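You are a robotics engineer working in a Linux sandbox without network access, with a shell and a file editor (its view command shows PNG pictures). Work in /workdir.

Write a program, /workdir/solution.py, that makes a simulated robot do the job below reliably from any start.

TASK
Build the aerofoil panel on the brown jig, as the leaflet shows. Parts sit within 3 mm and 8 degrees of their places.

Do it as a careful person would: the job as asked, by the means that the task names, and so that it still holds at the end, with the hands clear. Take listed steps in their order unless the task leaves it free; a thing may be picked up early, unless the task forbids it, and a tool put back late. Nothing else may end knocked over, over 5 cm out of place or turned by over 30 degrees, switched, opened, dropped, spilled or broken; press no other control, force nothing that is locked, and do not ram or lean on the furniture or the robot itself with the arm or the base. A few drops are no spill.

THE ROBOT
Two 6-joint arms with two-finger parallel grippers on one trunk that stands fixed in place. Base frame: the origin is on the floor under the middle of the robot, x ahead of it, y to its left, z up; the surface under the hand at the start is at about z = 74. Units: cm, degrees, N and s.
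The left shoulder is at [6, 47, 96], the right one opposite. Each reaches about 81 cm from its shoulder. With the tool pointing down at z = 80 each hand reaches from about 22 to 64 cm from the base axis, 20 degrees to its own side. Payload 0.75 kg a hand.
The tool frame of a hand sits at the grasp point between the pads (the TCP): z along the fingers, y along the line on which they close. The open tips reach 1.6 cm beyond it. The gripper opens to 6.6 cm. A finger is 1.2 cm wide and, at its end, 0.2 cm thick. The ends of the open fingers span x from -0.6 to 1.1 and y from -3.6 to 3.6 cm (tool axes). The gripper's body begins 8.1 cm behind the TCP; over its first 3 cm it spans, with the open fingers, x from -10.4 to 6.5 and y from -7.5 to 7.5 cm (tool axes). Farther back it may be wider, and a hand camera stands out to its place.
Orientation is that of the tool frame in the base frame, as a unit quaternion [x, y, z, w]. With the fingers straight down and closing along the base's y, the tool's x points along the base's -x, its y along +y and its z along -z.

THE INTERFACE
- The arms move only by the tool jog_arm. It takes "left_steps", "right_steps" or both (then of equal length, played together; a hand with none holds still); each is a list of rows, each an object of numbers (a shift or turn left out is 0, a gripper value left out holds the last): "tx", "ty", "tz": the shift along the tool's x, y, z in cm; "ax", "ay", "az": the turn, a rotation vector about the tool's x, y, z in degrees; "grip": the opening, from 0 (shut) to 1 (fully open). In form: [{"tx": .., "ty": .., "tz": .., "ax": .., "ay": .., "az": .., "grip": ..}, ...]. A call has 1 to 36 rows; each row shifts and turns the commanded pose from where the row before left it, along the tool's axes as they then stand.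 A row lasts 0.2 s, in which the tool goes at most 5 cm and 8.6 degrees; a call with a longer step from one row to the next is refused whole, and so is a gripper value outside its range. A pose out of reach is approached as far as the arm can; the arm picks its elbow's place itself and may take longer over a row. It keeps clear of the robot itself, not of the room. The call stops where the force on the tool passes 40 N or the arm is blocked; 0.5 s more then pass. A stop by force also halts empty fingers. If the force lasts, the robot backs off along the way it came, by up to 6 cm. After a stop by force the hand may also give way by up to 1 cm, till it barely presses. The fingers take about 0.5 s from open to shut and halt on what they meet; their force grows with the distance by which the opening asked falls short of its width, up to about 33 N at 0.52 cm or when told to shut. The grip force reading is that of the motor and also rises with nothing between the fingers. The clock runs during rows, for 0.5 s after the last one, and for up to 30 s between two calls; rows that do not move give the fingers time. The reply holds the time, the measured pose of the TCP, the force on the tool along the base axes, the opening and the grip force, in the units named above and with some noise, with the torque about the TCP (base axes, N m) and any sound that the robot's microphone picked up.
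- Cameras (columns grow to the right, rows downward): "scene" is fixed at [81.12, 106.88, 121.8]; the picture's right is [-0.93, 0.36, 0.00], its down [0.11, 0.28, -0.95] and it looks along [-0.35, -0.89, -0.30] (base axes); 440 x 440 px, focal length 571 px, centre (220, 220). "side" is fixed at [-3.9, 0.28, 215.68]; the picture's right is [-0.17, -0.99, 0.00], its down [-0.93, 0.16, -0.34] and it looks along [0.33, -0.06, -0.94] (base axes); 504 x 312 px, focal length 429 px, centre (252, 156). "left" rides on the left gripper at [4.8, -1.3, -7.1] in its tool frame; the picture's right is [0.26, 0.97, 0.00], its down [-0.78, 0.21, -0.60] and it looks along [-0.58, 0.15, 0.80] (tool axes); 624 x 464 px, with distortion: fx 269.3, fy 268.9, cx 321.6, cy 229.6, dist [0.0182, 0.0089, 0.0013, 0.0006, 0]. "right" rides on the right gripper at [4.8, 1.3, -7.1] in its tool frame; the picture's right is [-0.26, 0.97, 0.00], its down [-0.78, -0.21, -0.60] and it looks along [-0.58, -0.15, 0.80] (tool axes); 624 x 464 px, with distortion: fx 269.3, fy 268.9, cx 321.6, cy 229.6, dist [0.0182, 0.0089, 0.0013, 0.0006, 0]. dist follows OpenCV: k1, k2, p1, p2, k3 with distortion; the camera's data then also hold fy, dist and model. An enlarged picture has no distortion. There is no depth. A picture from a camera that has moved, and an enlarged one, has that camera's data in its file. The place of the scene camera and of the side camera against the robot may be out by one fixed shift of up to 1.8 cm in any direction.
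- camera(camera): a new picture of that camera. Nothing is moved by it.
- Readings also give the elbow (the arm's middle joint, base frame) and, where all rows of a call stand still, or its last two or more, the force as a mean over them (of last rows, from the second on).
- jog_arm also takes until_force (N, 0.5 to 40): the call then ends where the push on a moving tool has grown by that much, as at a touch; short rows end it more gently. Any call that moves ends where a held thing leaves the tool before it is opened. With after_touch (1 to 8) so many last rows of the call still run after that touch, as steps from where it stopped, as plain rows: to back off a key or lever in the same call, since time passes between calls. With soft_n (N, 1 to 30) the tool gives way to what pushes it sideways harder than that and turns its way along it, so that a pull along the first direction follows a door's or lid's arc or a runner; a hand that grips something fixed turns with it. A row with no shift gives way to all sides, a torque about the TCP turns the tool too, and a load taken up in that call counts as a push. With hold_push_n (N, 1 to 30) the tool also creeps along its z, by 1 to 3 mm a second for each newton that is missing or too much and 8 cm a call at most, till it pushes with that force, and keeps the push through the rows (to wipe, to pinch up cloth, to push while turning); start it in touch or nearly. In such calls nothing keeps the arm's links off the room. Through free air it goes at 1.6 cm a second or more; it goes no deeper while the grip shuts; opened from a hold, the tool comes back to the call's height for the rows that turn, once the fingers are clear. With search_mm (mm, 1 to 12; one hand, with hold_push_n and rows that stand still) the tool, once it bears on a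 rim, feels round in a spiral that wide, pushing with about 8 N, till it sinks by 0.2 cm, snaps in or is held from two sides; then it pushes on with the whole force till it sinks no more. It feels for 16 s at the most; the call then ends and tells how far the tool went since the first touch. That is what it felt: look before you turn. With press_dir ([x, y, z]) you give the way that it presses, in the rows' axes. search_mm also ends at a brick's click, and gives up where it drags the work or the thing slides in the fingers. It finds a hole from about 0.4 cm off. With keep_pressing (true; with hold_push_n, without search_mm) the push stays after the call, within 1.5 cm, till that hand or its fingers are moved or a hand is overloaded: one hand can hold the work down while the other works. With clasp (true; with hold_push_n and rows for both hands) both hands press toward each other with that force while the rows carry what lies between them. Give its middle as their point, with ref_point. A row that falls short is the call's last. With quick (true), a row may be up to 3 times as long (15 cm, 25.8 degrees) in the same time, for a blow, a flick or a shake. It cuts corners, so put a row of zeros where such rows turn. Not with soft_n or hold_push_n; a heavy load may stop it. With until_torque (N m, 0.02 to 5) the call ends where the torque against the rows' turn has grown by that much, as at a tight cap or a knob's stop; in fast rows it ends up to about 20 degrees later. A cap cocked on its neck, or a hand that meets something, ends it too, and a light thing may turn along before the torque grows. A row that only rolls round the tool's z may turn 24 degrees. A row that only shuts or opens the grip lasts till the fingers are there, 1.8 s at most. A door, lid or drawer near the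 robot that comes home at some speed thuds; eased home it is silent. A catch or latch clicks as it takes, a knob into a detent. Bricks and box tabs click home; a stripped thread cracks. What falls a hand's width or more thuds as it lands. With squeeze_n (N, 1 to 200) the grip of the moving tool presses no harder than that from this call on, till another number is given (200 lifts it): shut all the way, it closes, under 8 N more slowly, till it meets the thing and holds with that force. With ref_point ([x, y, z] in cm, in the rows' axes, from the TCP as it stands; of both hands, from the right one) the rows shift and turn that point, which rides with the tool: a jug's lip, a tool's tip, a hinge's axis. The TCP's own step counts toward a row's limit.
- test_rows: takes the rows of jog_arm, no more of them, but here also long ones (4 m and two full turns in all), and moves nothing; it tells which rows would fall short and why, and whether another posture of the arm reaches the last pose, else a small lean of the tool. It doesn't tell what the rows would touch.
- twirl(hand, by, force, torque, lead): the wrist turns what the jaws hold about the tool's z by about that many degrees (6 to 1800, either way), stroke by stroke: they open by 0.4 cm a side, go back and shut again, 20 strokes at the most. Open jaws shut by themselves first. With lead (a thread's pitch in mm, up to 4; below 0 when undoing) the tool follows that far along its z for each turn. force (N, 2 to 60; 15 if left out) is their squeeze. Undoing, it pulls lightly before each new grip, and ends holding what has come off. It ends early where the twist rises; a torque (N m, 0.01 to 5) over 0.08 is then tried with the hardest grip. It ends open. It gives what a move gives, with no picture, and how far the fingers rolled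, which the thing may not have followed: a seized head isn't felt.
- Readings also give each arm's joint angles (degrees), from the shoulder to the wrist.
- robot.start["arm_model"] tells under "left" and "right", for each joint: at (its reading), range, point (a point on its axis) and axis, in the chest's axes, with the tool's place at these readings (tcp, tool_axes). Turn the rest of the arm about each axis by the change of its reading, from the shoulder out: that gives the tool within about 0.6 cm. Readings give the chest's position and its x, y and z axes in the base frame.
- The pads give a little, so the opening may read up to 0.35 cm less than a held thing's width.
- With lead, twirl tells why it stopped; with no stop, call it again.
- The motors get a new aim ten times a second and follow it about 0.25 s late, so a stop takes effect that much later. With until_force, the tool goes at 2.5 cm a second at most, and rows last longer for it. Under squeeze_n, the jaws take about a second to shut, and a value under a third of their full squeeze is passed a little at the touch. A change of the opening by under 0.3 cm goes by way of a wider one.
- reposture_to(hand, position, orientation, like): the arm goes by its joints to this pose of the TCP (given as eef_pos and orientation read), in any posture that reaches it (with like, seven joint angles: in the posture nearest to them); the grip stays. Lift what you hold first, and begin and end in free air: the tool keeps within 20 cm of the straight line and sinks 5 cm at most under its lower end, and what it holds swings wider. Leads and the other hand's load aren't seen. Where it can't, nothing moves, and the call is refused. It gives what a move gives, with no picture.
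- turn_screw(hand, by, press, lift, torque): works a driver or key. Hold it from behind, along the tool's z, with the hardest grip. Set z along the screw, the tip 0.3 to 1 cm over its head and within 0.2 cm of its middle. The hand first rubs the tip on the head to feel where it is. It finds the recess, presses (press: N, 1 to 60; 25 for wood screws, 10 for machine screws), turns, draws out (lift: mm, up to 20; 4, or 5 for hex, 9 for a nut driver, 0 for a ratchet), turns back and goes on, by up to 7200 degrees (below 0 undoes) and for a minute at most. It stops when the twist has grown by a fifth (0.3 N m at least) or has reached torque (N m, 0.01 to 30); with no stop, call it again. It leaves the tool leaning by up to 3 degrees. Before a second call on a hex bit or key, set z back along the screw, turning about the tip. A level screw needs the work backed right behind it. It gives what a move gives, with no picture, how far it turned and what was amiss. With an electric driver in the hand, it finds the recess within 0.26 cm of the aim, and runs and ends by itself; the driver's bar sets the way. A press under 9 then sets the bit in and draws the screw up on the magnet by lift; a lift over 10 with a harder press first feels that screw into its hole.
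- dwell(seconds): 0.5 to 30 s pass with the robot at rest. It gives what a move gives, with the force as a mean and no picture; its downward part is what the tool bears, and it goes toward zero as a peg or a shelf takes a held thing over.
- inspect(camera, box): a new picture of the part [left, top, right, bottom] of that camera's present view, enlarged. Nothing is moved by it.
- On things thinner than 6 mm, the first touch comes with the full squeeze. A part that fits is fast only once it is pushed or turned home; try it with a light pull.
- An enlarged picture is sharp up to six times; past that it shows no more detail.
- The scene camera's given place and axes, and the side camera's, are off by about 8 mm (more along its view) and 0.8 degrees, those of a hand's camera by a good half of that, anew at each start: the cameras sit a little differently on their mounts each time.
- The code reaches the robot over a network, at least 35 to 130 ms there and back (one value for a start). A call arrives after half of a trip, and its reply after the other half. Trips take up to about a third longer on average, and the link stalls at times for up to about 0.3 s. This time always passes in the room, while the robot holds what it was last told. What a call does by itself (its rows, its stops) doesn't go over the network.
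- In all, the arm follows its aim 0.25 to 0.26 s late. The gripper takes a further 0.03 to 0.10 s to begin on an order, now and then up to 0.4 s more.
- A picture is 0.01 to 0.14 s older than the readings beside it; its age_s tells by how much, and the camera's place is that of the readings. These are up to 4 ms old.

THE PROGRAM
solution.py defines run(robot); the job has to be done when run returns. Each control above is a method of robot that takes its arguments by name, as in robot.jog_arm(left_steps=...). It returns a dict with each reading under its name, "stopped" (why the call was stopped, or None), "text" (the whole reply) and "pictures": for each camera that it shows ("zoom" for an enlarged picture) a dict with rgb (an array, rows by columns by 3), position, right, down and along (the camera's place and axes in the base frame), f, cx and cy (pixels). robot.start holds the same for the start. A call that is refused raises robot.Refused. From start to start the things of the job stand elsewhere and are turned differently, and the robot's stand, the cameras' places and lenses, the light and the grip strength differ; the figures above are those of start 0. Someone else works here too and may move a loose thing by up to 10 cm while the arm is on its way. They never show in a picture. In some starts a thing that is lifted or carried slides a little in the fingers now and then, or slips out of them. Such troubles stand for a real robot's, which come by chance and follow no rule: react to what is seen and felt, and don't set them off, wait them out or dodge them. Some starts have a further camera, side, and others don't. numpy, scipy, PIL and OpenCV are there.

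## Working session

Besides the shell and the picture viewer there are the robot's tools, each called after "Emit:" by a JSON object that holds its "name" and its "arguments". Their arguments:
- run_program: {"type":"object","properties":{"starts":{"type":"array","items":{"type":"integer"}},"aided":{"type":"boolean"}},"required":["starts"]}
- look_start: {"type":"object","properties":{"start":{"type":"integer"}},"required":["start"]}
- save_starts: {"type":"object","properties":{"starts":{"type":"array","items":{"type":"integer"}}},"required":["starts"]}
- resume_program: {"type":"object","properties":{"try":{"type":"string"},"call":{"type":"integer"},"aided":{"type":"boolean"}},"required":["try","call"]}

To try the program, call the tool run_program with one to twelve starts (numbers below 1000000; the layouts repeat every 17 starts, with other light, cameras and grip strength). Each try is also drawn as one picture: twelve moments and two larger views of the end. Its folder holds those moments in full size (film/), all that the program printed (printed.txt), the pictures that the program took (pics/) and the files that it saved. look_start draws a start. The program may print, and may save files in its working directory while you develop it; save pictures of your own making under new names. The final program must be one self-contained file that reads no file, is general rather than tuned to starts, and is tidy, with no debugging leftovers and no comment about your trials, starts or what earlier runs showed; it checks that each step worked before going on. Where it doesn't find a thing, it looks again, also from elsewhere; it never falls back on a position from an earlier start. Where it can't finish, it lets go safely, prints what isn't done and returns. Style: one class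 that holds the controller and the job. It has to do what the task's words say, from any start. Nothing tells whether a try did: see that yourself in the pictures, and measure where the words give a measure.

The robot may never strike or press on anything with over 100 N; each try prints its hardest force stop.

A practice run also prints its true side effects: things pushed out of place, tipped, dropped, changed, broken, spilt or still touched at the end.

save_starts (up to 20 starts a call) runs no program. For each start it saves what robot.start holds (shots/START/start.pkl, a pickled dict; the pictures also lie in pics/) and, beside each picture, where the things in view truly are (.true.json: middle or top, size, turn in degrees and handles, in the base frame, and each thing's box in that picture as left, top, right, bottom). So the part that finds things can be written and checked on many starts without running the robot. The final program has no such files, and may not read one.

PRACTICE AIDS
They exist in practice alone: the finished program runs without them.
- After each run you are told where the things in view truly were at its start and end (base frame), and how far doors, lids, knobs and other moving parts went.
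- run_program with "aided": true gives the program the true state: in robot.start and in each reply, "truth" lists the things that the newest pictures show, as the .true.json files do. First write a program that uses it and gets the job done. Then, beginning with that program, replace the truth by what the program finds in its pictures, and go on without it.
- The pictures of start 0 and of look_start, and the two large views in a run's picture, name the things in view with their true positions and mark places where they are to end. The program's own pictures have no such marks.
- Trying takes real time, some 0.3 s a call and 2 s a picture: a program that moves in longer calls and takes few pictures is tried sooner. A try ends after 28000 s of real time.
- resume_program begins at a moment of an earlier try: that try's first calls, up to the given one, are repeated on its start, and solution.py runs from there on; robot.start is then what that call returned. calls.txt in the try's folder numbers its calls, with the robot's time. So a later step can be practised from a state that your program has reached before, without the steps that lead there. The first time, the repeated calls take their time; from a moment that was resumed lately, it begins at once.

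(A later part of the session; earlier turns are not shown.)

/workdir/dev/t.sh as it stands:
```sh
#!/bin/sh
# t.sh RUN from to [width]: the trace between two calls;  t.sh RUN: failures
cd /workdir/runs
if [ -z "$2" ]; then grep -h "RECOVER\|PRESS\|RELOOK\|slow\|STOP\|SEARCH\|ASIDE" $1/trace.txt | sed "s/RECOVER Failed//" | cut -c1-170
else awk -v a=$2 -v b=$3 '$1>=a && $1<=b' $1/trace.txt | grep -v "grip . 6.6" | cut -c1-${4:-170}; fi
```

Emit:
{"name": "run_program", "arguments": {"starts": [1,2,3,6,7,8,9,11,12,13,14,16]}}

```text
start 1: the program ran to its end; ended at 1176 s after 787 calls; force stops 0; side effects: none; picture: runs/028_start1/film.png
truly, at the start (base frame, cm): plywood rib middle [48.0, 34.1, 76.3], turned -90.0 degrees; plywood rib middle [48.0, 31.5, 76.3], turned -90.0 degrees; end rib middle [48.0, 28.9, 76.3], turned -90.0 degrees; plywood rib middle [48.0, 26.3, 76.3], turned -90.0 degrees; plywood rib middle [48.0, 23.7, 76.3], turned -90.0 degrees; plywood rib middle [48.0, 21.1, 76.3], turned -90.0 degrees; end rib middle [48.0, 18.5, 76.3], turned -90.0 degrees; plywood rib middle [48.0, 15.9, 76.3], turned -90.0 degrees; spruce spar middle [26.6, -11.5, 74.4], turned -90.0 degrees; spruce spar middle [37.1, -3.7, 75.1], turned -93.0 degrees; carbon tube middle [32.2, -8.0, 75.6], turned -90.0 degrees; foam nose block middle [59.4, -41.7, 75.3], turned 14.0 degrees; foam nose block middle [51.4, -33.9, 75.3], turned 23.0 degrees; foam nose block middle [50.3, -50.4, 75.3], turned -97.0 degrees; foam nose block middle [33.4, -30.4, 75.3], turned 157.0 degrees; foam nose block middle [49.1, -43.2, 75.3], turned -142.0 degrees
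truly, at the end (base frame, cm): plywood rib middle [49.5, -14.9, 76.5], turned -90.0 degrees; plywood rib middle [49.5, -10.3, 76.5], turned -90.0 degrees; end rib middle [49.5, 8.2, 76.5], turned -90.0 degrees; plywood rib middle [49.5, 3.5, 76.5], turned -90.0 degrees; plywood rib middle [49.5, -1.1, 76.5], turned -90.0 degrees; plywood rib middle [49.5, -5.7, 76.5], turned -90.0 degrees; end rib middle [49.5, -24.2, 76.5], turned -90.0 degrees; plywood rib middle [49.5, -19.5, 76.5], turned -90.0 degrees; spruce spar middle [46.0, -7.9, 76.2], turned 90.0 degrees; spruce spar middle [46.1, -8.0, 78.0], turned -90.0 degrees; carbon tube middle [52.2, -8.0, 77.1], turned 90.0 degrees; foam nose block middle [43.3, -21.8, 77.1], turned -90.0 degrees; foam nose block middle [43.2, -17.3, 77.1], turned -90.0 degrees; foam nose block middle [43.3, -3.3, 77.1], turned -90.0 degrees; foam nose block middle [43.3, -12.7, 77.1], turned -90.0 degrees; foam nose block middle [43.2, 5.8, 77.1], turned -90.0 degrees
jig [48.9 -8.0]  s:58 L L cpu 141 The panel is built.

start 2: the program ran to its end; ended at 1985 s after 1419 calls; force stops 0; side effects: none; picture: runs/028_start2/film.png
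truly, at the start (base frame, cm): plywood rib middle [58.0, 34.1, 76.3], turned -90.0 degrees; plywood rib middle [58.0, 31.5, 76.3], turned -90.0 degrees; end rib middle [58.0, 28.9, 76.3], turned -90.0 degrees; plywood rib middle [58.0, 26.3, 76.3], turned -90.0 degrees; plywood rib middle [58.0, 23.7, 76.3], turned -90.0 degrees; plywood rib middle [58.0, 21.1, 76.3], turned -90.0 degrees; end rib middle [58.0, 18.5, 76.3], turned -90.0 degrees; plywood rib middle [58.0, 15.9, 76.3], turned -90.0 degrees; spruce spar middle [39.1, -8.0, 75.6], turned -90.0 degrees; spruce spar middle [47.1, -8.5, 74.4], turned -91.0 degrees; carbon tube middle [42.2, -8.0, 75.6], turned -90.0 degrees; foam nose block middle [40.7, -38.4, 75.3], turned 92.0 degrees; foam nose block middle [64.8, -36.8, 75.3], turned 75.0 degrees; foam nose block middle [46.2, -45.0, 75.3], turned -103.0 degrees; foam nose block middle [68.5, -46.1, 75.3], turned -94.0 degrees; foam nose block middle [54.4, -42.7, 75.3], turned 21.0 degrees
truly, at the end (base frame, cm): plywood rib middle [59.5, -14.9, 76.5], turned -90.0 degrees; plywood rib middle [59.5, -19.5, 76.5], turned -90.0 degrees; end rib middle [59.5, -24.2, 76.5], turned -90.0 degrees; plywood rib middle [59.5, -10.3, 76.5], turned -90.0 degrees; plywood rib middle [59.5, -5.7, 76.5], turned -90.0 degrees; plywood rib middle [59.5, -1.1, 76.5], turned -90.0 degrees; end rib middle [59.5, 8.2, 76.5], turned -90.0 degrees; plywood rib middle [59.5, 3.5, 76.5], turned -90.0 degrees; spruce spar middle [39.1, -8.0, 75.6], turned -90.0 degrees; spruce spar middle [56.0, -7.9, 76.2], turned -90.0 degrees; carbon tube middle [42.2, -8.0, 75.6], turned -90.0 degrees; foam nose block middle [53.0, -12.7, 77.1], turned -90.0 degrees; foam nose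 block middle [53.0, 1.3, 77.1], turned -90.0 degrees; foam nose block middle [53.3, 5.9, 77.1], turned -90.0 degrees; foam nose block middle [53.3, -3.3, 77.1], turned -90.0 degrees; foam nose block middle [53.3, -21.9, 77.1], turned -90.0 degrees
jig [58.8 -7.5]  s:58 2:51! 15:759!!!!!!!!!!!!! cpu 281 Not done: tray (part 16), servo (part 17), spruce spar (part 18), carb

start 3: the program ran to its end; ended at 1448 s after 904 calls; force stops 0; side effects: none; picture: runs/028_start3/film.png
truly, at the start (base frame, cm): plywood rib middle [53.0, 34.1, 76.3], turned -90.0 degrees; plywood rib middle [53.0, 31.5, 76.3], turned -90.0 degrees; end rib middle [53.0, 28.9, 76.3], turned -90.0 degrees; plywood rib middle [53.0, 26.3, 76.3], turned -90.0 degrees; plywood rib middle [53.0, 23.7, 76.3], turned -90.0 degrees; plywood rib middle [53.0, 21.1, 76.3], turned -90.0 degrees; end rib middle [53.0, 18.5, 76.3], turned -90.0 degrees; plywood rib middle [53.0, 15.9, 76.3], turned -90.0 degrees; spruce spar middle [34.1, -8.0, 75.6], turned -90.0 degrees; spruce spar middle [40.1, -8.0, 75.6], turned -90.0 degrees; carbon tube middle [37.2, -8.0, 75.6], turned -90.0 degrees; foam nose block middle [37.8, -54.2, 75.3], turned -110.0 degrees; foam nose block middle [65.4, -48.1, 75.3], turned 8.0 degrees; foam nose block middle [71.2, -41.3, 75.3], turned 74.0 degrees; foam nose block middle [38.9, -32.4, 75.3], turned -36.0 degrees; foam nose block middle [50.8, -31.0, 75.3], turned 15.0 degrees
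truly, at the end (base frame, cm): plywood rib middle [54.5, -14.9, 76.5], turned -90.0 degrees; plywood rib middle [54.5, -10.3, 76.5], turned -90.0 degrees; end rib middle [54.5, 8.2, 76.5], turned -90.0 degrees; plywood rib middle [54.5, 3.5, 76.5], turned -90.0 degrees; plywood rib middle [54.5, -5.7, 76.5], turned -90.0 degrees; plywood rib middle [54.5, -1.1, 76.5], turned -90.0 degrees; end rib middle [54.5, -24.2, 76.5], turned -90.0 degrees; plywood rib middle [54.5, -19.5, 76.5], turned -90.0 degrees; spruce spar middle [51.0, -7.9, 76.2], turned 90.0 degrees; spruce spar middle [51.1, -8.1, 78.0], turned -90.0 degrees; carbon tube middle [57.3, -8.0, 77.1], turned -90.0 degrees; foam nose block middle [48.3, -3.3, 77.1], turned -90.0 degrees; foam nose block middle [48.2, 5.9, 77.1], turned -90.0 degrees; foam nose block middle [48.2, 1.3, 77.1], turned -90.0 degrees; foam nose block middle [48.2, -12.7, 77.1], turned -90.0 degrees; foam nose block middle [48.2, -21.7, 77.1], turned -90.0 degrees
jig [54.5 -7.9]  s:58 P L 4:54!!!! P L P L P L cpu 153 The panel is built.

start 6: the program ran to its end; ended at 1366 s after 918 calls; force stops 0; side effects: none; picture: runs/028_start6/film.png
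truly, at the start (base frame, cm): plywood rib middle [48.0, 34.1, 76.3], turned -90.0 degrees; plywood rib middle [48.0, 31.5, 76.3], turned -90.0 degrees; end rib middle [48.0, 28.9, 76.3], turned -90.0 degrees; plywood rib middle [48.0, 26.3, 76.3], turned -90.0 degrees; plywood rib middle [48.0, 23.7, 76.3], turned -90.0 degrees; plywood rib middle [48.0, 21.1, 76.3], turned -90.0 degrees; end rib middle [48.0, 18.5, 76.3], turned -90.0 degrees; plywood rib middle [48.0, 15.9, 76.3], turned -90.0 degrees; spruce spar middle [29.1, -8.0, 75.6], turned -90.0 degrees; spruce spar middle [37.9, -8.6, 74.4], turned -91.0 degrees; carbon tube middle [32.2, -8.0, 75.6], turned -90.0 degrees; foam nose block middle [33.8, -30.3, 75.3], turned 108.0 degrees; foam nose block middle [48.2, -34.0, 75.3], turned 1.0 degrees; foam nose block middle [40.7, -33.4, 75.3], turned 91.0 degrees; foam nose block middle [41.9, -40.3, 75.3], turned 7.0 degrees; foam nose block middle [58.6, -39.2, 75.3], turned 179.0 degrees
truly, at the end (base frame, cm): plywood rib middle [49.5, -14.9, 76.5], turned -90.0 degrees; plywood rib middle [49.5, -10.3, 76.5], turned -90.0 degrees; end rib middle [49.5, 8.2, 76.5], turned -90.0 degrees; plywood rib middle [49.5, 3.5, 76.5], turned -90.0 degrees; plywood rib middle [49.5, -1.1, 76.5], turned -90.0 degrees; plywood rib middle [49.5, -5.7, 76.5], turned -90.0 degrees; end rib middle [49.5, -24.2, 76.5], turned -90.0 degrees; plywood rib middle [49.5, -19.5, 76.5], turned -90.0 degrees; spruce spar middle [46.0, -8.1, 76.2], turned 90.0 degrees; spruce spar middle [46.1, -8.0, 78.0], turned -90.0 degrees; carbon tube middle [52.3, -8.0, 77.1], turned -90.0 degrees; foam nose block middle [43.2, -3.3, 77.1], turned -90.0 degrees; foam nose block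 middle [43.2, -12.7, 77.1], turned -90.0 degrees; foam nose block middle [43.2, 1.3, 77.1], turned -90.0 degrees; foam nose block middle [43.2, -17.2, 77.1], turned -90.0 degrees; foam nose block middle [43.2, -21.8, 77.1], turned -90.0 degrees
jig [49.3 -8.0]  s:62 P L P L P L P L P L 14:82 18:70!! L L L cpu 154 The panel is built.

start 7: the program ran to its end; ended at 1250 s after 816 calls; force stops 0; side effects: none; picture: runs/028_start7/film.png
truly, at the start (base frame, cm): plywood rib middle [53.0, 29.1, 76.3], turned -90.0 degrees; plywood rib middle [53.0, 26.5, 76.3], turned -90.0 degrees; end rib middle [53.0, 23.9, 76.3], turned -90.0 degrees; plywood rib middle [53.0, 21.3, 76.3], turned -90.0 degrees; plywood rib middle [53.0, 18.7, 76.3], turned -90.0 degrees; plywood rib middle [53.0, 16.1, 76.3], turned -90.0 degrees; end rib middle [53.0, 13.5, 76.3], turned -90.0 degrees; plywood rib middle [53.0, 10.9, 76.3], turned -90.0 degrees; spruce spar middle [34.1, -13.0, 75.6], turned -90.0 degrees; spruce spar middle [40.1, -13.0, 75.6], turned -90.0 degrees; carbon tube middle [37.2, -13.0, 75.6], turned -90.0 degrees; foam nose block middle [32.7, -40.3, 75.3], turned -73.0 degrees; foam nose block middle [43.1, -40.3, 75.3], turned -13.0 degrees; foam nose block middle [56.3, -39.5, 75.3], turned 68.0 degrees; foam nose block middle [45.5, -51.7, 75.3], turned 119.0 degrees; foam nose block middle [42.5, -61.4, 75.3], turned -57.0 degrees
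truly, at the end (base frame, cm): plywood rib middle [54.5, -10.7, 76.5], turned -90.0 degrees; plywood rib middle [54.5, -6.1, 76.5], turned -90.0 degrees; end rib middle [54.5, 3.2, 76.5], turned -90.0 degrees; plywood rib middle [54.5, -1.5, 76.5], turned -90.0 degrees; plywood rib middle [54.5, -19.9, 76.5], turned -90.0 degrees; plywood rib middle [54.5, -15.3, 76.5], turned -90.0 degrees; end rib middle [54.5, -29.2, 76.5], turned -90.0 degrees; plywood rib middle [54.5, -24.5, 76.5], turned -90.0 degrees; spruce spar middle [51.0, -13.0, 76.2], turned 90.0 degrees; spruce spar middle [51.1, -13.1, 78.0], turned -90.0 degrees; carbon tube middle [57.2, -13.0, 77.1], turned 90.0 degrees; foam nose block middle [48.3, -3.8, 77.1], turned -90.0 degrees; foam nose block middle [48.3, -17.7, 77.1], turned -90.0 degrees; foam nose block middle [48.2, -26.8, 77.1], turned -91.0 degrees; foam nose block middle [48.3, -22.2, 77.1], turned -90.0 degrees; foam nose block middle [48.3, 0.8, 77.1], turned -90.0 degrees
jig [53.7 -13.3]  s:58 P L P L cpu 147 The panel is built.

start 8: the program ran to its end; ended at 1350 s after 892 calls; force stops 0; side effects: none; picture: runs/028_start8/film.png
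truly, at the start (base frame, cm): plywood rib middle [53.0, 29.1, 76.3], turned -90.0 degrees; plywood rib middle [53.0, 26.5, 76.3], turned -90.0 degrees; end rib middle [53.0, 23.9, 76.3], turned -90.0 degrees; plywood rib middle [53.0, 21.3, 76.3], turned -90.0 degrees; plywood rib middle [53.0, 18.7, 76.3], turned -90.0 degrees; plywood rib middle [53.0, 16.1, 76.3], turned -90.0 degrees; end rib middle [53.0, 13.5, 76.3], turned -90.0 degrees; plywood rib middle [53.0, 10.9, 76.3], turned -90.0 degrees; spruce spar middle [34.1, -13.0, 75.6], turned -90.0 degrees; spruce spar middle [40.1, -13.0, 75.6], turned -90.0 degrees; carbon tube middle [37.2, -13.0, 75.6], turned -90.0 degrees; foam nose block middle [34.1, -57.5, 75.3], turned 168.0 degrees; foam nose block middle [38.8, -36.0, 75.3], turned -19.0 degrees; foam nose block middle [74.7, -43.2, 75.3], turned 81.0 degrees; foam nose block middle [60.0, -49.8, 75.3], turned 81.0 degrees; foam nose block middle [70.9, -50.5, 75.3], turned -143.0 degrees
truly, at the end (base frame, cm): plywood rib middle [54.5, -15.3, 76.5], turned -90.0 degrees; plywood rib middle [54.5, -10.7, 76.5], turned -90.0 degrees; end rib middle [54.5, 3.2, 76.5], turned -90.0 degrees; plywood rib middle [54.5, -6.1, 76.5], turned -90.0 degrees; plywood rib middle [54.5, -1.5, 76.5], turned -90.0 degrees; plywood rib middle [54.5, -19.9, 76.5], turned -90.0 degrees; end rib middle [54.5, -29.2, 76.5], turned -90.0 degrees; plywood rib middle [54.5, -24.5, 76.5], turned -90.0 degrees; spruce spar middle [51.0, -13.1, 76.2], turned 90.0 degrees; spruce spar middle [51.1, -13.0, 78.0], turned 90.0 degrees; carbon tube middle [57.2, -13.0, 77.1], turned 90.0 degrees; foam nose block middle [48.1, -26.8, 77.1], turned -90.0 degrees;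 foam nose block middle [48.3, -22.3, 77.1], turned -90.0 degrees; foam nose block middle [48.3, 0.9, 77.1], turned -90.0 degrees; foam nose block middle [48.3, -17.7, 77.1], turned -90.0 degrees; foam nose block middle [48.3, -3.7, 77.1], turned -90.0 degrees
jig [54.5 -12.3]  s:60 P L 0:62 6:51!! 17:68 L L cpu 160 The panel is built.

start 9: the program ran to its end; ended at 1329 s after 895 calls; force stops 0; side effects: none; picture: runs/028_start9/film.png
truly, at the start (base frame, cm): plywood rib middle [48.0, 29.1, 76.3], turned -90.0 degrees; plywood rib middle [48.0, 26.5, 76.3], turned -90.0 degrees; end rib middle [48.0, 23.9, 76.3], turned -90.0 degrees; plywood rib middle [48.0, 21.3, 76.3], turned -90.0 degrees; plywood rib middle [48.0, 18.7, 76.3], turned -90.0 degrees; plywood rib middle [48.0, 16.1, 76.3], turned -90.0 degrees; end rib middle [48.0, 13.5, 76.3], turned -90.0 degrees; plywood rib middle [48.0, 10.9, 76.3], turned -90.0 degrees; spruce spar middle [29.1, -13.0, 75.6], turned -90.0 degrees; spruce spar middle [35.1, -13.0, 75.6], turned -90.0 degrees; carbon tube middle [32.2, -13.0, 75.6], turned -90.0 degrees; foam nose block middle [36.4, -49.6, 75.3], turned -125.0 degrees; foam nose block middle [60.8, -58.5, 75.3], turned -176.0 degrees; foam nose block middle [38.0, -56.5, 75.3], turned 81.0 degrees; foam nose block middle [48.7, -46.0, 75.3], turned -155.0 degrees; foam nose block middle [48.1, -54.4, 75.3], turned 103.0 degrees
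truly, at the end (base frame, cm): plywood rib middle [49.5, -15.3, 76.5], turned -90.0 degrees; plywood rib middle [49.5, -10.7, 76.5], turned -90.0 degrees; end rib middle [49.5, 3.2, 76.5], turned -90.0 degrees; plywood rib middle [49.5, -1.5, 76.5], turned -90.0 degrees; plywood rib middle [49.5, -6.1, 76.5], turned -90.0 degrees; plywood rib middle [49.5, -19.9, 76.5], turned -90.0 degrees; end rib middle [49.5, -29.2, 76.5], turned -90.0 degrees; plywood rib middle [49.5, -24.5, 76.5], turned -90.0 degrees; spruce spar middle [46.0, -12.9, 76.2], turned -90.0 degrees; spruce spar middle [46.0, -13.0, 78.0], turned -90.0 degrees; carbon tube middle [52.2, -13.0, 77.1], turned -90.0 degrees; foam nose block middle [43.0, -3.7, 77.1], turned -90.0 degrees; foam nose block middle [43.3, -26.7, 77.1], turned -90.0 degrees; foam nose block middle [43.2, 0.9, 77.1], turned -90.0 degrees; foam nose block middle [43.2, -17.6, 77.1], turned -90.0 degrees; foam nose block middle [43.3, -22.1, 77.1], turned -90.0 degrees
jig [49.2 -12.6]  s:58 P L 0:61 P L P L 17:62 L L cpu 147 The panel is built.

start 11: the program ran to its end; ended at 2172 s after 1568 calls; force stops 0; side effects: none; picture: runs/028_start11/film.png
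truly, at the start (base frame, cm): plywood rib middle [48.0, 34.1, 76.3], turned -90.0 degrees; plywood rib middle [48.0, 31.5, 76.3], turned -90.0 degrees; end rib middle [48.0, 28.9, 76.3], turned -90.0 degrees; plywood rib middle [48.0, 26.3, 76.3], turned -90.0 degrees; plywood rib middle [48.0, 23.7, 76.3], turned -90.0 degrees; plywood rib middle [48.0, 21.1, 76.3], turned -90.0 degrees; end rib middle [48.0, 18.5, 76.3], turned -90.0 degrees; plywood rib middle [48.0, 15.9, 76.3], turned -90.0 degrees; spruce spar middle [25.5, -11.4, 74.4], turned -90.0 degrees; spruce spar middle [35.1, -8.0, 75.6], turned -90.0 degrees; carbon tube middle [32.2, -8.0, 75.6], turned -90.0 degrees; foam nose block middle [38.6, -53.1, 75.3], turned 3.0 degrees; foam nose block middle [69.1, -39.3, 75.3], turned 17.0 degrees; foam nose block middle [50.4, -52.1, 75.3], turned -120.0 degrees; foam nose block middle [44.1, -33.8, 75.3], turned 31.0 degrees; foam nose block middle [52.7, -35.0, 75.3], turned -104.0 degrees
truly, at the end (base frame, cm): plywood rib middle [49.5, -19.5, 76.5], turned -90.0 degrees; plywood rib middle [49.5, -14.9, 76.5], turned -90.0 degrees; end rib middle [49.5, 8.2, 76.5], turned -90.0 degrees; plywood rib middle [49.5, -10.3, 76.5], turned -90.0 degrees; plywood rib middle [49.5, 3.5, 76.5], turned -90.0 degrees; plywood rib middle [49.5, -1.1, 76.5], turned -90.0 degrees; end rib middle [49.5, -24.2, 76.5], turned -90.0 degrees; plywood rib middle [49.5, -5.7, 76.5], turned -90.0 degrees; spruce spar middle [25.5, -11.4, 74.4], turned -90.0 degrees; spruce spar middle [46.0, -7.9, 76.2], turned -90.0 degrees; carbon tube middle [32.2, -8.0, 75.6], turned -90.0 degrees; foam nose block middle [43.0, -12.7, 77.1], turned -90.0 degrees; foam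 nose block middle [43.3, 5.9, 77.1], turned -90.0 degrees; foam nose block middle [43.0, 1.3, 77.1], turned -90.0 degrees; foam nose block middle [43.0, -17.3, 77.1], turned -90.0 degrees; foam nose block middle [43.3, -21.9, 77.1], turned -90.0 degrees
jig [49.3 -7.5]  s:58 P L 0:64 5:61 P L P L P L L P L P L P L 9:169!!!!!! 15:760!!!!!!!!!!!!! cpu 289 Not done: tray (part 16), servo (part 17), spruce spar (part 18), carb

start 12: the program ran to its end; ended at 1327 s after 863 calls; force stops 0; side effects: none; picture: runs/028_start12/film.png
truly, at the start (base frame, cm): plywood rib middle [48.0, 34.1, 76.3], turned -90.0 degrees; plywood rib middle [48.0, 31.5, 76.3], turned -90.0 degrees; end rib middle [48.0, 28.9, 76.3], turned -90.0 degrees; plywood rib middle [48.0, 26.3, 76.3], turned -90.0 degrees; plywood rib middle [48.0, 23.7, 76.3], turned -90.0 degrees; plywood rib middle [48.0, 21.1, 76.3], turned -90.0 degrees; end rib middle [48.0, 18.5, 76.3], turned -90.0 degrees; plywood rib middle [48.0, 15.9, 76.3], turned -90.0 degrees; spruce spar middle [29.1, -8.0, 75.6], turned -90.0 degrees; spruce spar middle [36.6, -4.5, 75.2], turned -96.0 degrees; carbon tube middle [32.2, -8.0, 75.6], turned -90.0 degrees; foam nose block middle [48.4, -37.5, 75.3], turned 100.0 degrees; foam nose block middle [54.6, -47.7, 75.3], turned -70.0 degrees; foam nose block middle [43.0, -49.8, 75.3], turned -137.0 degrees; foam nose block middle [28.3, -41.5, 75.3], turned -1.0 degrees; foam nose block middle [59.1, -35.6, 75.3], turned 87.0 degrees
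truly, at the end (base frame, cm): plywood rib middle [49.5, -19.5, 76.5], turned -90.0 degrees; plywood rib middle [49.5, -14.9, 76.5], turned -90.0 degrees; end rib middle [49.5, -24.2, 76.5], turned -90.0 degrees; plywood rib middle [49.5, -10.3, 76.5], turned -90.0 degrees; plywood rib middle [49.5, -1.1, 76.5], turned -90.0 degrees; plywood rib middle [49.5, -5.7, 76.5], turned -90.0 degrees; end rib middle [49.5, 8.2, 76.5], turned -90.0 degrees; plywood rib middle [49.5, 3.5, 76.5], turned -90.0 degrees; spruce spar middle [46.0, -8.0, 76.2], turned 90.0 degrees; spruce spar middle [46.1, -7.8, 78.0], turned 90.0 degrees; carbon tube middle [52.2, -7.9, 77.1], turned 90.0 degrees; foam nose block middle [43.1, -17.2, 77.1], turned -90.0 degrees; foam nose block middle [43.2, -21.8, 77.1], turned -90.0 degrees; foam nose block middle [43.2, -12.6, 77.1], turned -90.0 degrees; foam nose block middle [43.2, 1.2, 77.1], turned -90.0 degrees; foam nose block middle [43.2, 5.7, 77.1], turned -90.0 degrees
jig [49.3 -7.7]  s:58 P L 0:62 P L P L L P L L L L cpu 146 The panel is built.

start 13: the program ran to its end; ended at 1191 s after 786 calls; force stops 0; side effects: none; picture: runs/028_start13/film.png
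truly, at the start (base frame, cm): plywood rib middle [48.0, 34.1, 76.3], turned -90.0 degrees; plywood rib middle [48.0, 31.5, 76.3], turned -90.0 degrees; end rib middle [48.0, 28.9, 76.3], turned -90.0 degrees; plywood rib middle [48.0, 26.3, 76.3], turned -90.0 degrees; plywood rib middle [48.0, 23.7, 76.3], turned -90.0 degrees; plywood rib middle [48.0, 21.1, 76.3], turned -90.0 degrees; end rib middle [48.0, 18.5, 76.3], turned -90.0 degrees; plywood rib middle [48.0, 15.9, 76.3], turned -90.0 degrees; spruce spar middle [29.1, -8.0, 75.6], turned -90.0 degrees; spruce spar middle [36.4, -11.6, 75.6], turned -90.0 degrees; carbon tube middle [32.2, -8.0, 75.6], turned -90.0 degrees; foam nose block middle [58.2, -48.7, 75.3], turned 22.0 degrees; foam nose block middle [46.5, -32.6, 75.3], turned 5.0 degrees; foam nose block middle [32.4, -51.1, 75.3], turned -29.0 degrees; foam nose block middle [40.4, -55.1, 75.3], turned -4.0 degrees; foam nose block middle [42.7, -39.5, 75.3], turned 0.0 degrees
truly, at the end (base frame, cm): plywood rib middle [49.5, -19.5, 76.5], turned -90.0 degrees; plywood rib middle [49.5, -14.9, 76.5], turned -90.0 degrees; end rib middle [49.5, -24.2, 76.5], turned -90.0 degrees; plywood rib middle [49.5, -10.3, 76.5], turned -90.0 degrees; plywood rib middle [49.5, 3.5, 76.5], turned -90.0 degrees; plywood rib middle [49.5, -1.1, 76.5], turned -90.0 degrees; end rib middle [49.5, 8.2, 76.5], turned -90.0 degrees; plywood rib middle [49.5, -5.7, 76.5], turned -90.0 degrees; spruce spar middle [46.0, -7.9, 76.2], turned 90.0 degrees; spruce spar middle [46.1, -7.9, 78.0], turned 90.0 degrees; carbon tube middle [52.2, -8.0, 77.1], turned 90.0 degrees; foam nose block middle [43.1, -3.4, 77.1], turned -90.0 degrees; foam nose block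 middle [43.3, -17.3, 77.1], turned -90.0 degrees; foam nose block middle [43.3, 1.1, 77.1], turned -90.0 degrees; foam nose block middle [43.2, 5.8, 77.1], turned -90.0 degrees; foam nose block middle [43.3, -12.7, 77.1], turned -90.0 degrees
jig [49.1 -8.0]  s:58 P L cpu 142 The panel is built.

start 14: the program ran to its end; ended at 1344 s after 868 calls; force stops 0; side effects: none; picture: runs/028_start14/film.png
truly, at the start (base frame, cm): plywood rib middle [53.0, 29.1, 76.3], turned -90.0 degrees; plywood rib middle [53.0, 26.5, 76.3], turned -90.0 degrees; end rib middle [53.0, 23.9, 76.3], turned -90.0 degrees; plywood rib middle [53.0, 21.3, 76.3], turned -90.0 degrees; plywood rib middle [53.0, 18.7, 76.3], turned -90.0 degrees; plywood rib middle [53.0, 16.1, 76.3], turned -90.0 degrees; end rib middle [53.0, 13.5, 76.3], turned -90.0 degrees; plywood rib middle [53.0, 10.9, 76.3], turned -90.0 degrees; spruce spar middle [34.1, -13.0, 75.6], turned -90.0 degrees; spruce spar middle [40.1, -13.0, 75.6], turned -90.0 degrees; carbon tube middle [37.2, -13.0, 75.6], turned -90.0 degrees; foam nose block middle [48.4, -61.4, 75.3], turned 30.0 degrees; foam nose block middle [57.7, -40.3, 75.3], turned 21.0 degrees; foam nose block middle [40.4, -59.4, 75.3], turned -64.0 degrees; foam nose block middle [61.3, -58.2, 75.3], turned -170.0 degrees; foam nose block middle [54.4, -48.5, 75.3], turned 146.0 degrees
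truly, at the end (base frame, cm): plywood rib middle [54.5, -15.3, 76.5], turned -90.0 degrees; plywood rib middle [54.5, -10.7, 76.5], turned -90.0 degrees; end rib middle [54.5, 3.2, 76.5], turned -90.0 degrees; plywood rib middle [54.5, -6.1, 76.5], turned -90.0 degrees; plywood rib middle [54.5, -1.5, 76.5], turned -90.0 degrees; plywood rib middle [54.5, -19.9, 76.5], turned -90.0 degrees; end rib middle [54.5, -29.2, 76.5], turned -90.0 degrees; plywood rib middle [54.5, -24.5, 76.5], turned -90.0 degrees; spruce spar middle [51.0, -13.1, 76.2], turned 90.0 degrees; spruce spar middle [51.1, -13.0, 78.0], turned -90.0 degrees; carbon tube middle [57.2, -12.9, 77.1], turned 90.0 degrees; foam nose block middle [48.3, -3.7, 77.1], turned -90.0 degrees; foam nose block middle [48.2, -26.9, 77.1], turned -90.0 degrees; foam nose block middle [48.3, 0.9, 77.1], turned -90.0 degrees; foam nose block middle [48.2, -22.2, 77.1], turned -90.0 degrees; foam nose block middle [48.2, -17.6, 77.1], turned -90.0 degrees
jig [54.5 -13.0]  s:58 P L P L P L 18:62 L cpu 145 The panel is built.

start 16: the program ran to its end; ended at 1347 s after 873 calls; force stops 0; side effects: none; picture: runs/028_start16/film.png
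truly, at the start (base frame, cm): plywood rib middle [48.0, 29.1, 76.3], turned -90.0 degrees; plywood rib middle [48.0, 26.5, 76.3], turned -90.0 degrees; end rib middle [48.0, 23.9, 76.3], turned -90.0 degrees; plywood rib middle [48.0, 21.3, 76.3], turned -90.0 degrees; plywood rib middle [48.0, 18.7, 76.3], turned -90.0 degrees; plywood rib middle [48.0, 16.1, 76.3], turned -90.0 degrees; end rib middle [48.0, 13.5, 76.3], turned -90.0 degrees; plywood rib middle [48.0, 10.9, 76.3], turned -90.0 degrees; spruce spar middle [26.9, -12.5, 74.4], turned -91.0 degrees; spruce spar middle [35.1, -13.0, 75.6], turned -90.0 degrees; carbon tube middle [32.2, -13.0, 75.6], turned -90.0 degrees; foam nose block middle [57.6, -52.2, 75.3], turned -102.0 degrees; foam nose block middle [37.1, -42.0, 75.3], turned 103.0 degrees; foam nose block middle [28.5, -46.0, 75.3], turned -74.0 degrees; foam nose block middle [62.5, -43.1, 75.3], turned -137.0 degrees; foam nose block middle [53.4, -62.4, 75.3], turned -35.0 degrees
truly, at the end (base frame, cm): plywood rib middle [49.5, -10.7, 76.5], turned -90.0 degrees; plywood rib middle [49.5, -15.3, 76.5], turned -90.0 degrees; end rib middle [49.5, 3.2, 76.5], turned -90.0 degrees; plywood rib middle [49.5, -1.5, 76.5], turned -90.0 degrees; plywood rib middle [49.5, -19.9, 76.5], turned -90.0 degrees; plywood rib middle [49.5, -6.1, 76.5], turned -90.0 degrees; end rib middle [49.5, -29.2, 76.5], turned -90.0 degrees; plywood rib middle [49.5, -24.5, 76.5], turned -90.0 degrees; spruce spar middle [46.1, -12.9, 78.0], turned -90.0 degrees; spruce spar middle [46.0, -13.0, 76.2], turned 90.0 degrees; carbon tube middle [52.2, -13.0, 77.1], turned -90.0 degrees; foam nose block middle [43.2, -17.7, 77.1], turned -90.0 degrees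; foam nose block middle [43.2, -22.2, 77.1], turned -90.0 degrees; foam nose block middle [43.2, -3.9, 77.1], turned -90.0 degrees; foam nose block middle [42.0, -26.8, 77.4], turned -90.0 degrees; foam nose block middle [43.3, 0.8, 77.1], turned -90.0 degrees
jig [49.6 -12.5]  s:58 P L L L L P L L P L cpu 154 The panel is built.
```

```bash
cd /workdir; for s in 2 11 16; do echo "== $s"; dev/t.sh 028_start$s | head -50; done
```

```text
== 2
 151   slow route 3.5
 151  ('the right arm has no free way')
 296   slow route 2.9
 721  ('the tray does not go in')
 779  ('the tray does not go in')
 834  ('the tray does not go in')
 889  ('the tray does not go in')
 945  ('the tray does not go in')
1002  ('the tray does not go in')
1058  ('the tray does not go in')
1112  ('the tray does not go in')
1167  ('the tray does not go in')
1226  ('the tray does not go in')
1283  ('the tray does not go in')
1338  ('the tray does not go in')
1407  ('the tray does not go in')
1409  SET_ASIDE right 
== 11
  98   PRESS spruce spar
 116   RELOOK spruce spar
 483   PRESS foam block
 493   RELOOK foam block
 495   PRESS foam block
 510   RELOOK foam block
 512   PRESS foam block
 521   RELOOK foam block
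 523  ('the foam block does not sit in its place')
 523  ('there is no way to bring a foam block to its place')
 523  SEARCH foam block 6
 525  ('there is no way to bring a foam block to its place')
 525  ('there is no way to bring a foam block to its place')
 525  SEARCH foam block 6
 527  RELOOK foam block
 529  PRESS foam block
 545  RELOOK foam block
 547  PRESS foam block
 562  RELOOK foam block
 564  PRESS foam block
 573  RELOOK foam block
 575  ('the foam block does not sit in its place')
 585  ('a held part does not show')
 586  SET_ASIDE right 
 594  SEARCH foam block 6
 866  ('the tray does not go in')
 928  ('the tray does not go in')
 986  ('the tray does not go in')
1043  ('the tray does not go in')
1097  ('the tray does not go in')
1153  ('the tray does not go in')
1208  ('the tray does not go in')
1267  ('the tray does not go in')
1323  ('the tray does not go in')
1380  ('the tray does not go in')
1442  ('the tray does not go in')
1498  ('the tray does not go in')
1557  ('the tray does not go in')
1559  SET_ASIDE right 
== 16
  93   PRESS spruce spar
 109   RELOOK spruce spar
 271   slow route 3.1
 824  RELOOK plywood rib
 827  RELOOK foam block
 829  RELOOK foam block
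 831  PRESS foam block
 845  RELOOK foam block
 847  RELOOK spruce spar
 852  PRESS spruce spar
 866  RELOOK spruce spar
```

View /workdir/runs/028_start16/film.png

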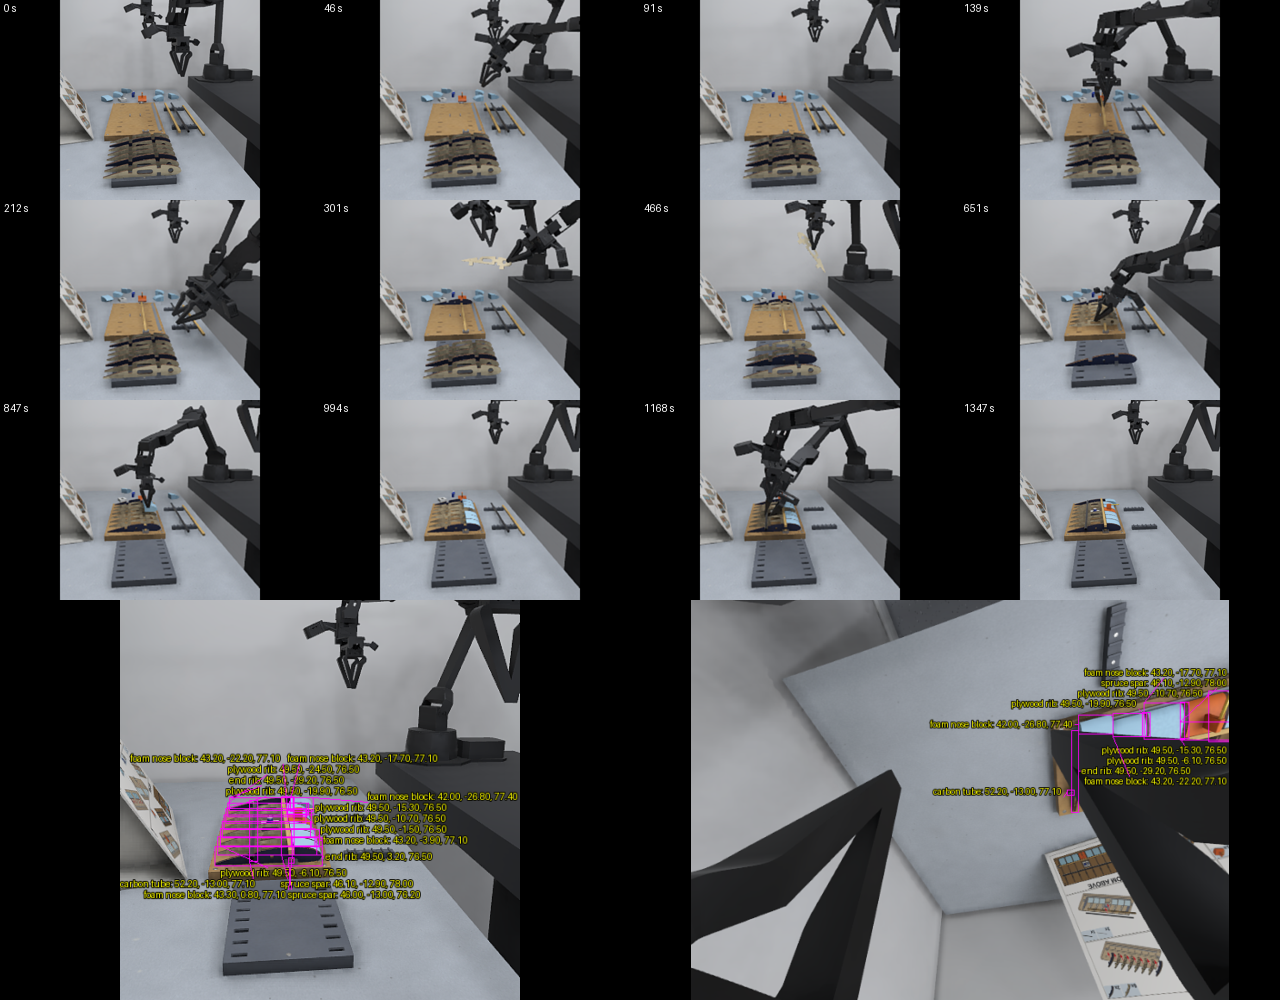

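```bash
cd /workdir; dev/t.sh 028_start16 815 880 170 | grep -v "grip"; grep -n "===" runs/028_start16/trace.txt | tail -14
```

```text
 815   track r ok [.97 .85] [.04 .09 .04][.5 .2 -.3] @ [-5.96 .09 .04][.5 .2 -.3]
 815   misfit [.10 .05]
 815  === 20 check
 824  track r ok [.89 .77] [.01 .01 -.02][.6 .1 .0] @ [.01 -11.49 -.02][.6 .1 .0]
 824  misfit [.01 -.01]
 824  track r ok [.72 .56] [.01 -.01 -.05][-.5 .4 -.1] @ [.01 -16.21 -.05][-.5 .4 -.1]
 824  misfit [.02 .01]
 824  track l ok [.82 .72] [-.05 .01 .18][.3 .5 -.3] @ [-.05 6.91 .18][.3 .5 -.3]
 824  misfit [.07 .26]
 824  track r ok [.82 .71] [-.04 -.01 .03][.3 .6 -.1] @ [-.04 -6.91 .03][.3 .6 -.1]
 824  misfit [.04 .12]
 824  track l ok [.78 .67] [.03 -.03 -.02][.9 .4 -.1] @ [.03 11.47 -.02][.9 .4 -.1]
 824  misfit [.07 .04]
 824  track l ok [.81 .66] [-.02 -.05 .09][.1 .4 .0] @ [-.02 16.15 .09][.1 .4 .0]
 824  misfit [.06 .15]
 824  track r ok [.87 .77] [-.02 .01 .00][.6 .1 -.2] @ [-.02 -2.29 .00][.6 .1 -.2]
 824  misfit [.04 .02]
 824  track r ok [.78 .69] [.05 .05 -.04][.9 .1 -.2] @ [.05 2.35 -.04][.9 .1 -.2]
 824  misfit [.08 -.03]
 824  track r ok [.95 .84] [.04 -.04 -.07][.1 -.6 .1] @ [-.16 -.04 -.07][.1 -.6 .1]
 824  misfit [.05 -.06]
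 824  track r ok [.71 .49] [-.62 .00 .36][-.7 9.7 .7] @ [-6.62 -13.80 .36][-.7 9.7 .7]
 824  misfit [.42 .65]
 824  track r ok [.99 .96] [-.02 -.06 -.01][-.0 -.5 .1] @ [-6.02 -4.66 -.01][-.0 -.5 .1]
 824  misfit [.07 .01]
 824  track r ok [.68 .56] [.03 -.03 -.01][.0 -.4 .0] @ [-.17 -.03 -.01][.0 -.4 .0]
 824  misfit [.03 -.01]
 824  track r ok [.88 .74] [.04 .12 -.05][.9 .4 .1] @ [-5.96 .12 -.05][.9 .4 .1]
 824  misfit [.11 -.03]
 824  track l ok [.96 .92] [-.02 -.06 .05][.1 .3 .2] @ [-6.02 13.74 .05][.1 .3 .2]
 824  misfit [.08 .06]
 824  track l ok [.99 .96] [.04 .07 -.02][-.2 -.5 -.0] @ [-5.96 4.67 -.02][-.2 -.5 -.0]
 824  misfit [.08 -.00]
 824  track r ok [.99 .95] [.01 -.06 -.02][-.3 -.6 -.0] @ [-5.99 -9.26 -.02][-.3 -.6 -.0]
 824  misfit [.05 .00]
 824  track l ok [.99 .97] [-.04 -.03 .00][.2 .1 -.0] @ [-6.04 9.17 .00][.2 .1 -.0]
 824  misfit [.05 .01]
 824  track r ok [.99 .84] [.04 .21 .03][-.1 .4 -.2] @ [-3.25 .21 2.23][-.1 .4 -.2]
 824  misfit [.23 .06]
 824  track r ok [.97 .93] [-.02 .01 -.02][.1 -.0 -.1] @ [2.91 .01 1.36][.1 -.0 -.1]
 824  misfit [.04 .01]
 824  === 6 plywood rib 6.9
 824  misfit [.00 .00]
 824  RELOOK plywood rib
 827  track r ok [.88 .80] [.04 .01 -.10][.1 -.0 -.1] @ [.04 6.91 -.10][.1 -.0 -.1]
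 827  misfit [.05 -.10]
 827  === 9 foam block -13.8
 827  misfit [.00 .00]
 827  RELOOK foam block
 829  track r ok [.80 .63] [-.62 -.08 -.36][-1.1 -4.9 -.4] @ [-6.62 -13.88 -.36][-1.1 -4.9 -.4]
 829  misfit [.75 -.21]
 829  RELOOK foam block
 831  track r ok [.95 .74] [-1.35 -.00 .07][-.5 7.1 -.3] @ [-7.35 -13.80 .07][-.5 7.1 -.3]
 831  misfit [1.20 .29]
 831  PRESS foam block
 834  steady 0 [.07 .03 .22] [-.1 .3 -.1]
 838  lower [.29 -.01 1.06 s0.1] [.11 .11 .54 s-0.0] [.12 .10 .54 s0.4] [.13 .10 .55 s0.8]
 845  RELOOK foam block
 847  track r ok [.65 .58] [.03 .07 .18][.1 .3 -.5] @ [-5.97 -13.73 .18][.1 .3 -.5]
 847  misfit [.09 .19]
 847  === 17 spruce spar 0.0
 847  misfit [.00 .00]
 847  RELOOK spruce spar
 852  track r ok [1.00 .91] [.19 .16 -.08][.4 .6 .5] @ [-3.10 .16 2.12][.4 .6 .5]
 852  misfit [.36 .03]
 852  PRESS spruce spar
 855  steady 0 [-.07 .04 .21] [.3 .3 .2]
 860  lower [.10 -.13 1.04 s0.1] [-.12 .16 .45 s-0.2] [.16 -.17 .43 s0.3] [.16 -.19 .38 s0.6] [.15 -.16 .38 s1.0]
 866  RELOOK spruce spar
 872  track r ok [1.00 .96] [.08 .16 -.07][-.4 -.1 -.1] @ [-3.21 .16 2.13][-.4 -.1 -.1]
 872  misfit [.20 .04]
302: 459  === 10 foam block -9.2
326: 494  === 11 foam block -4.6
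349: 525  === 12 foam block 4.6
371: 554  === 13 foam block 9.2
392: 584  === 14 foam block 13.8
423: 640  === 15 tray 0.0
443: 672  === 16 servo 0.0
463: 702  === 17 spruce spar 0.0
493: 742  === 18 carbon tube 0.0
515: 781  === 19 pitot block 0.0
535: 815  === 20 check
574: 824  === 6 plywood rib 6.9
579: 827  === 9 foam block -13.8
593: 847  === 17 spruce spar 0.0
```

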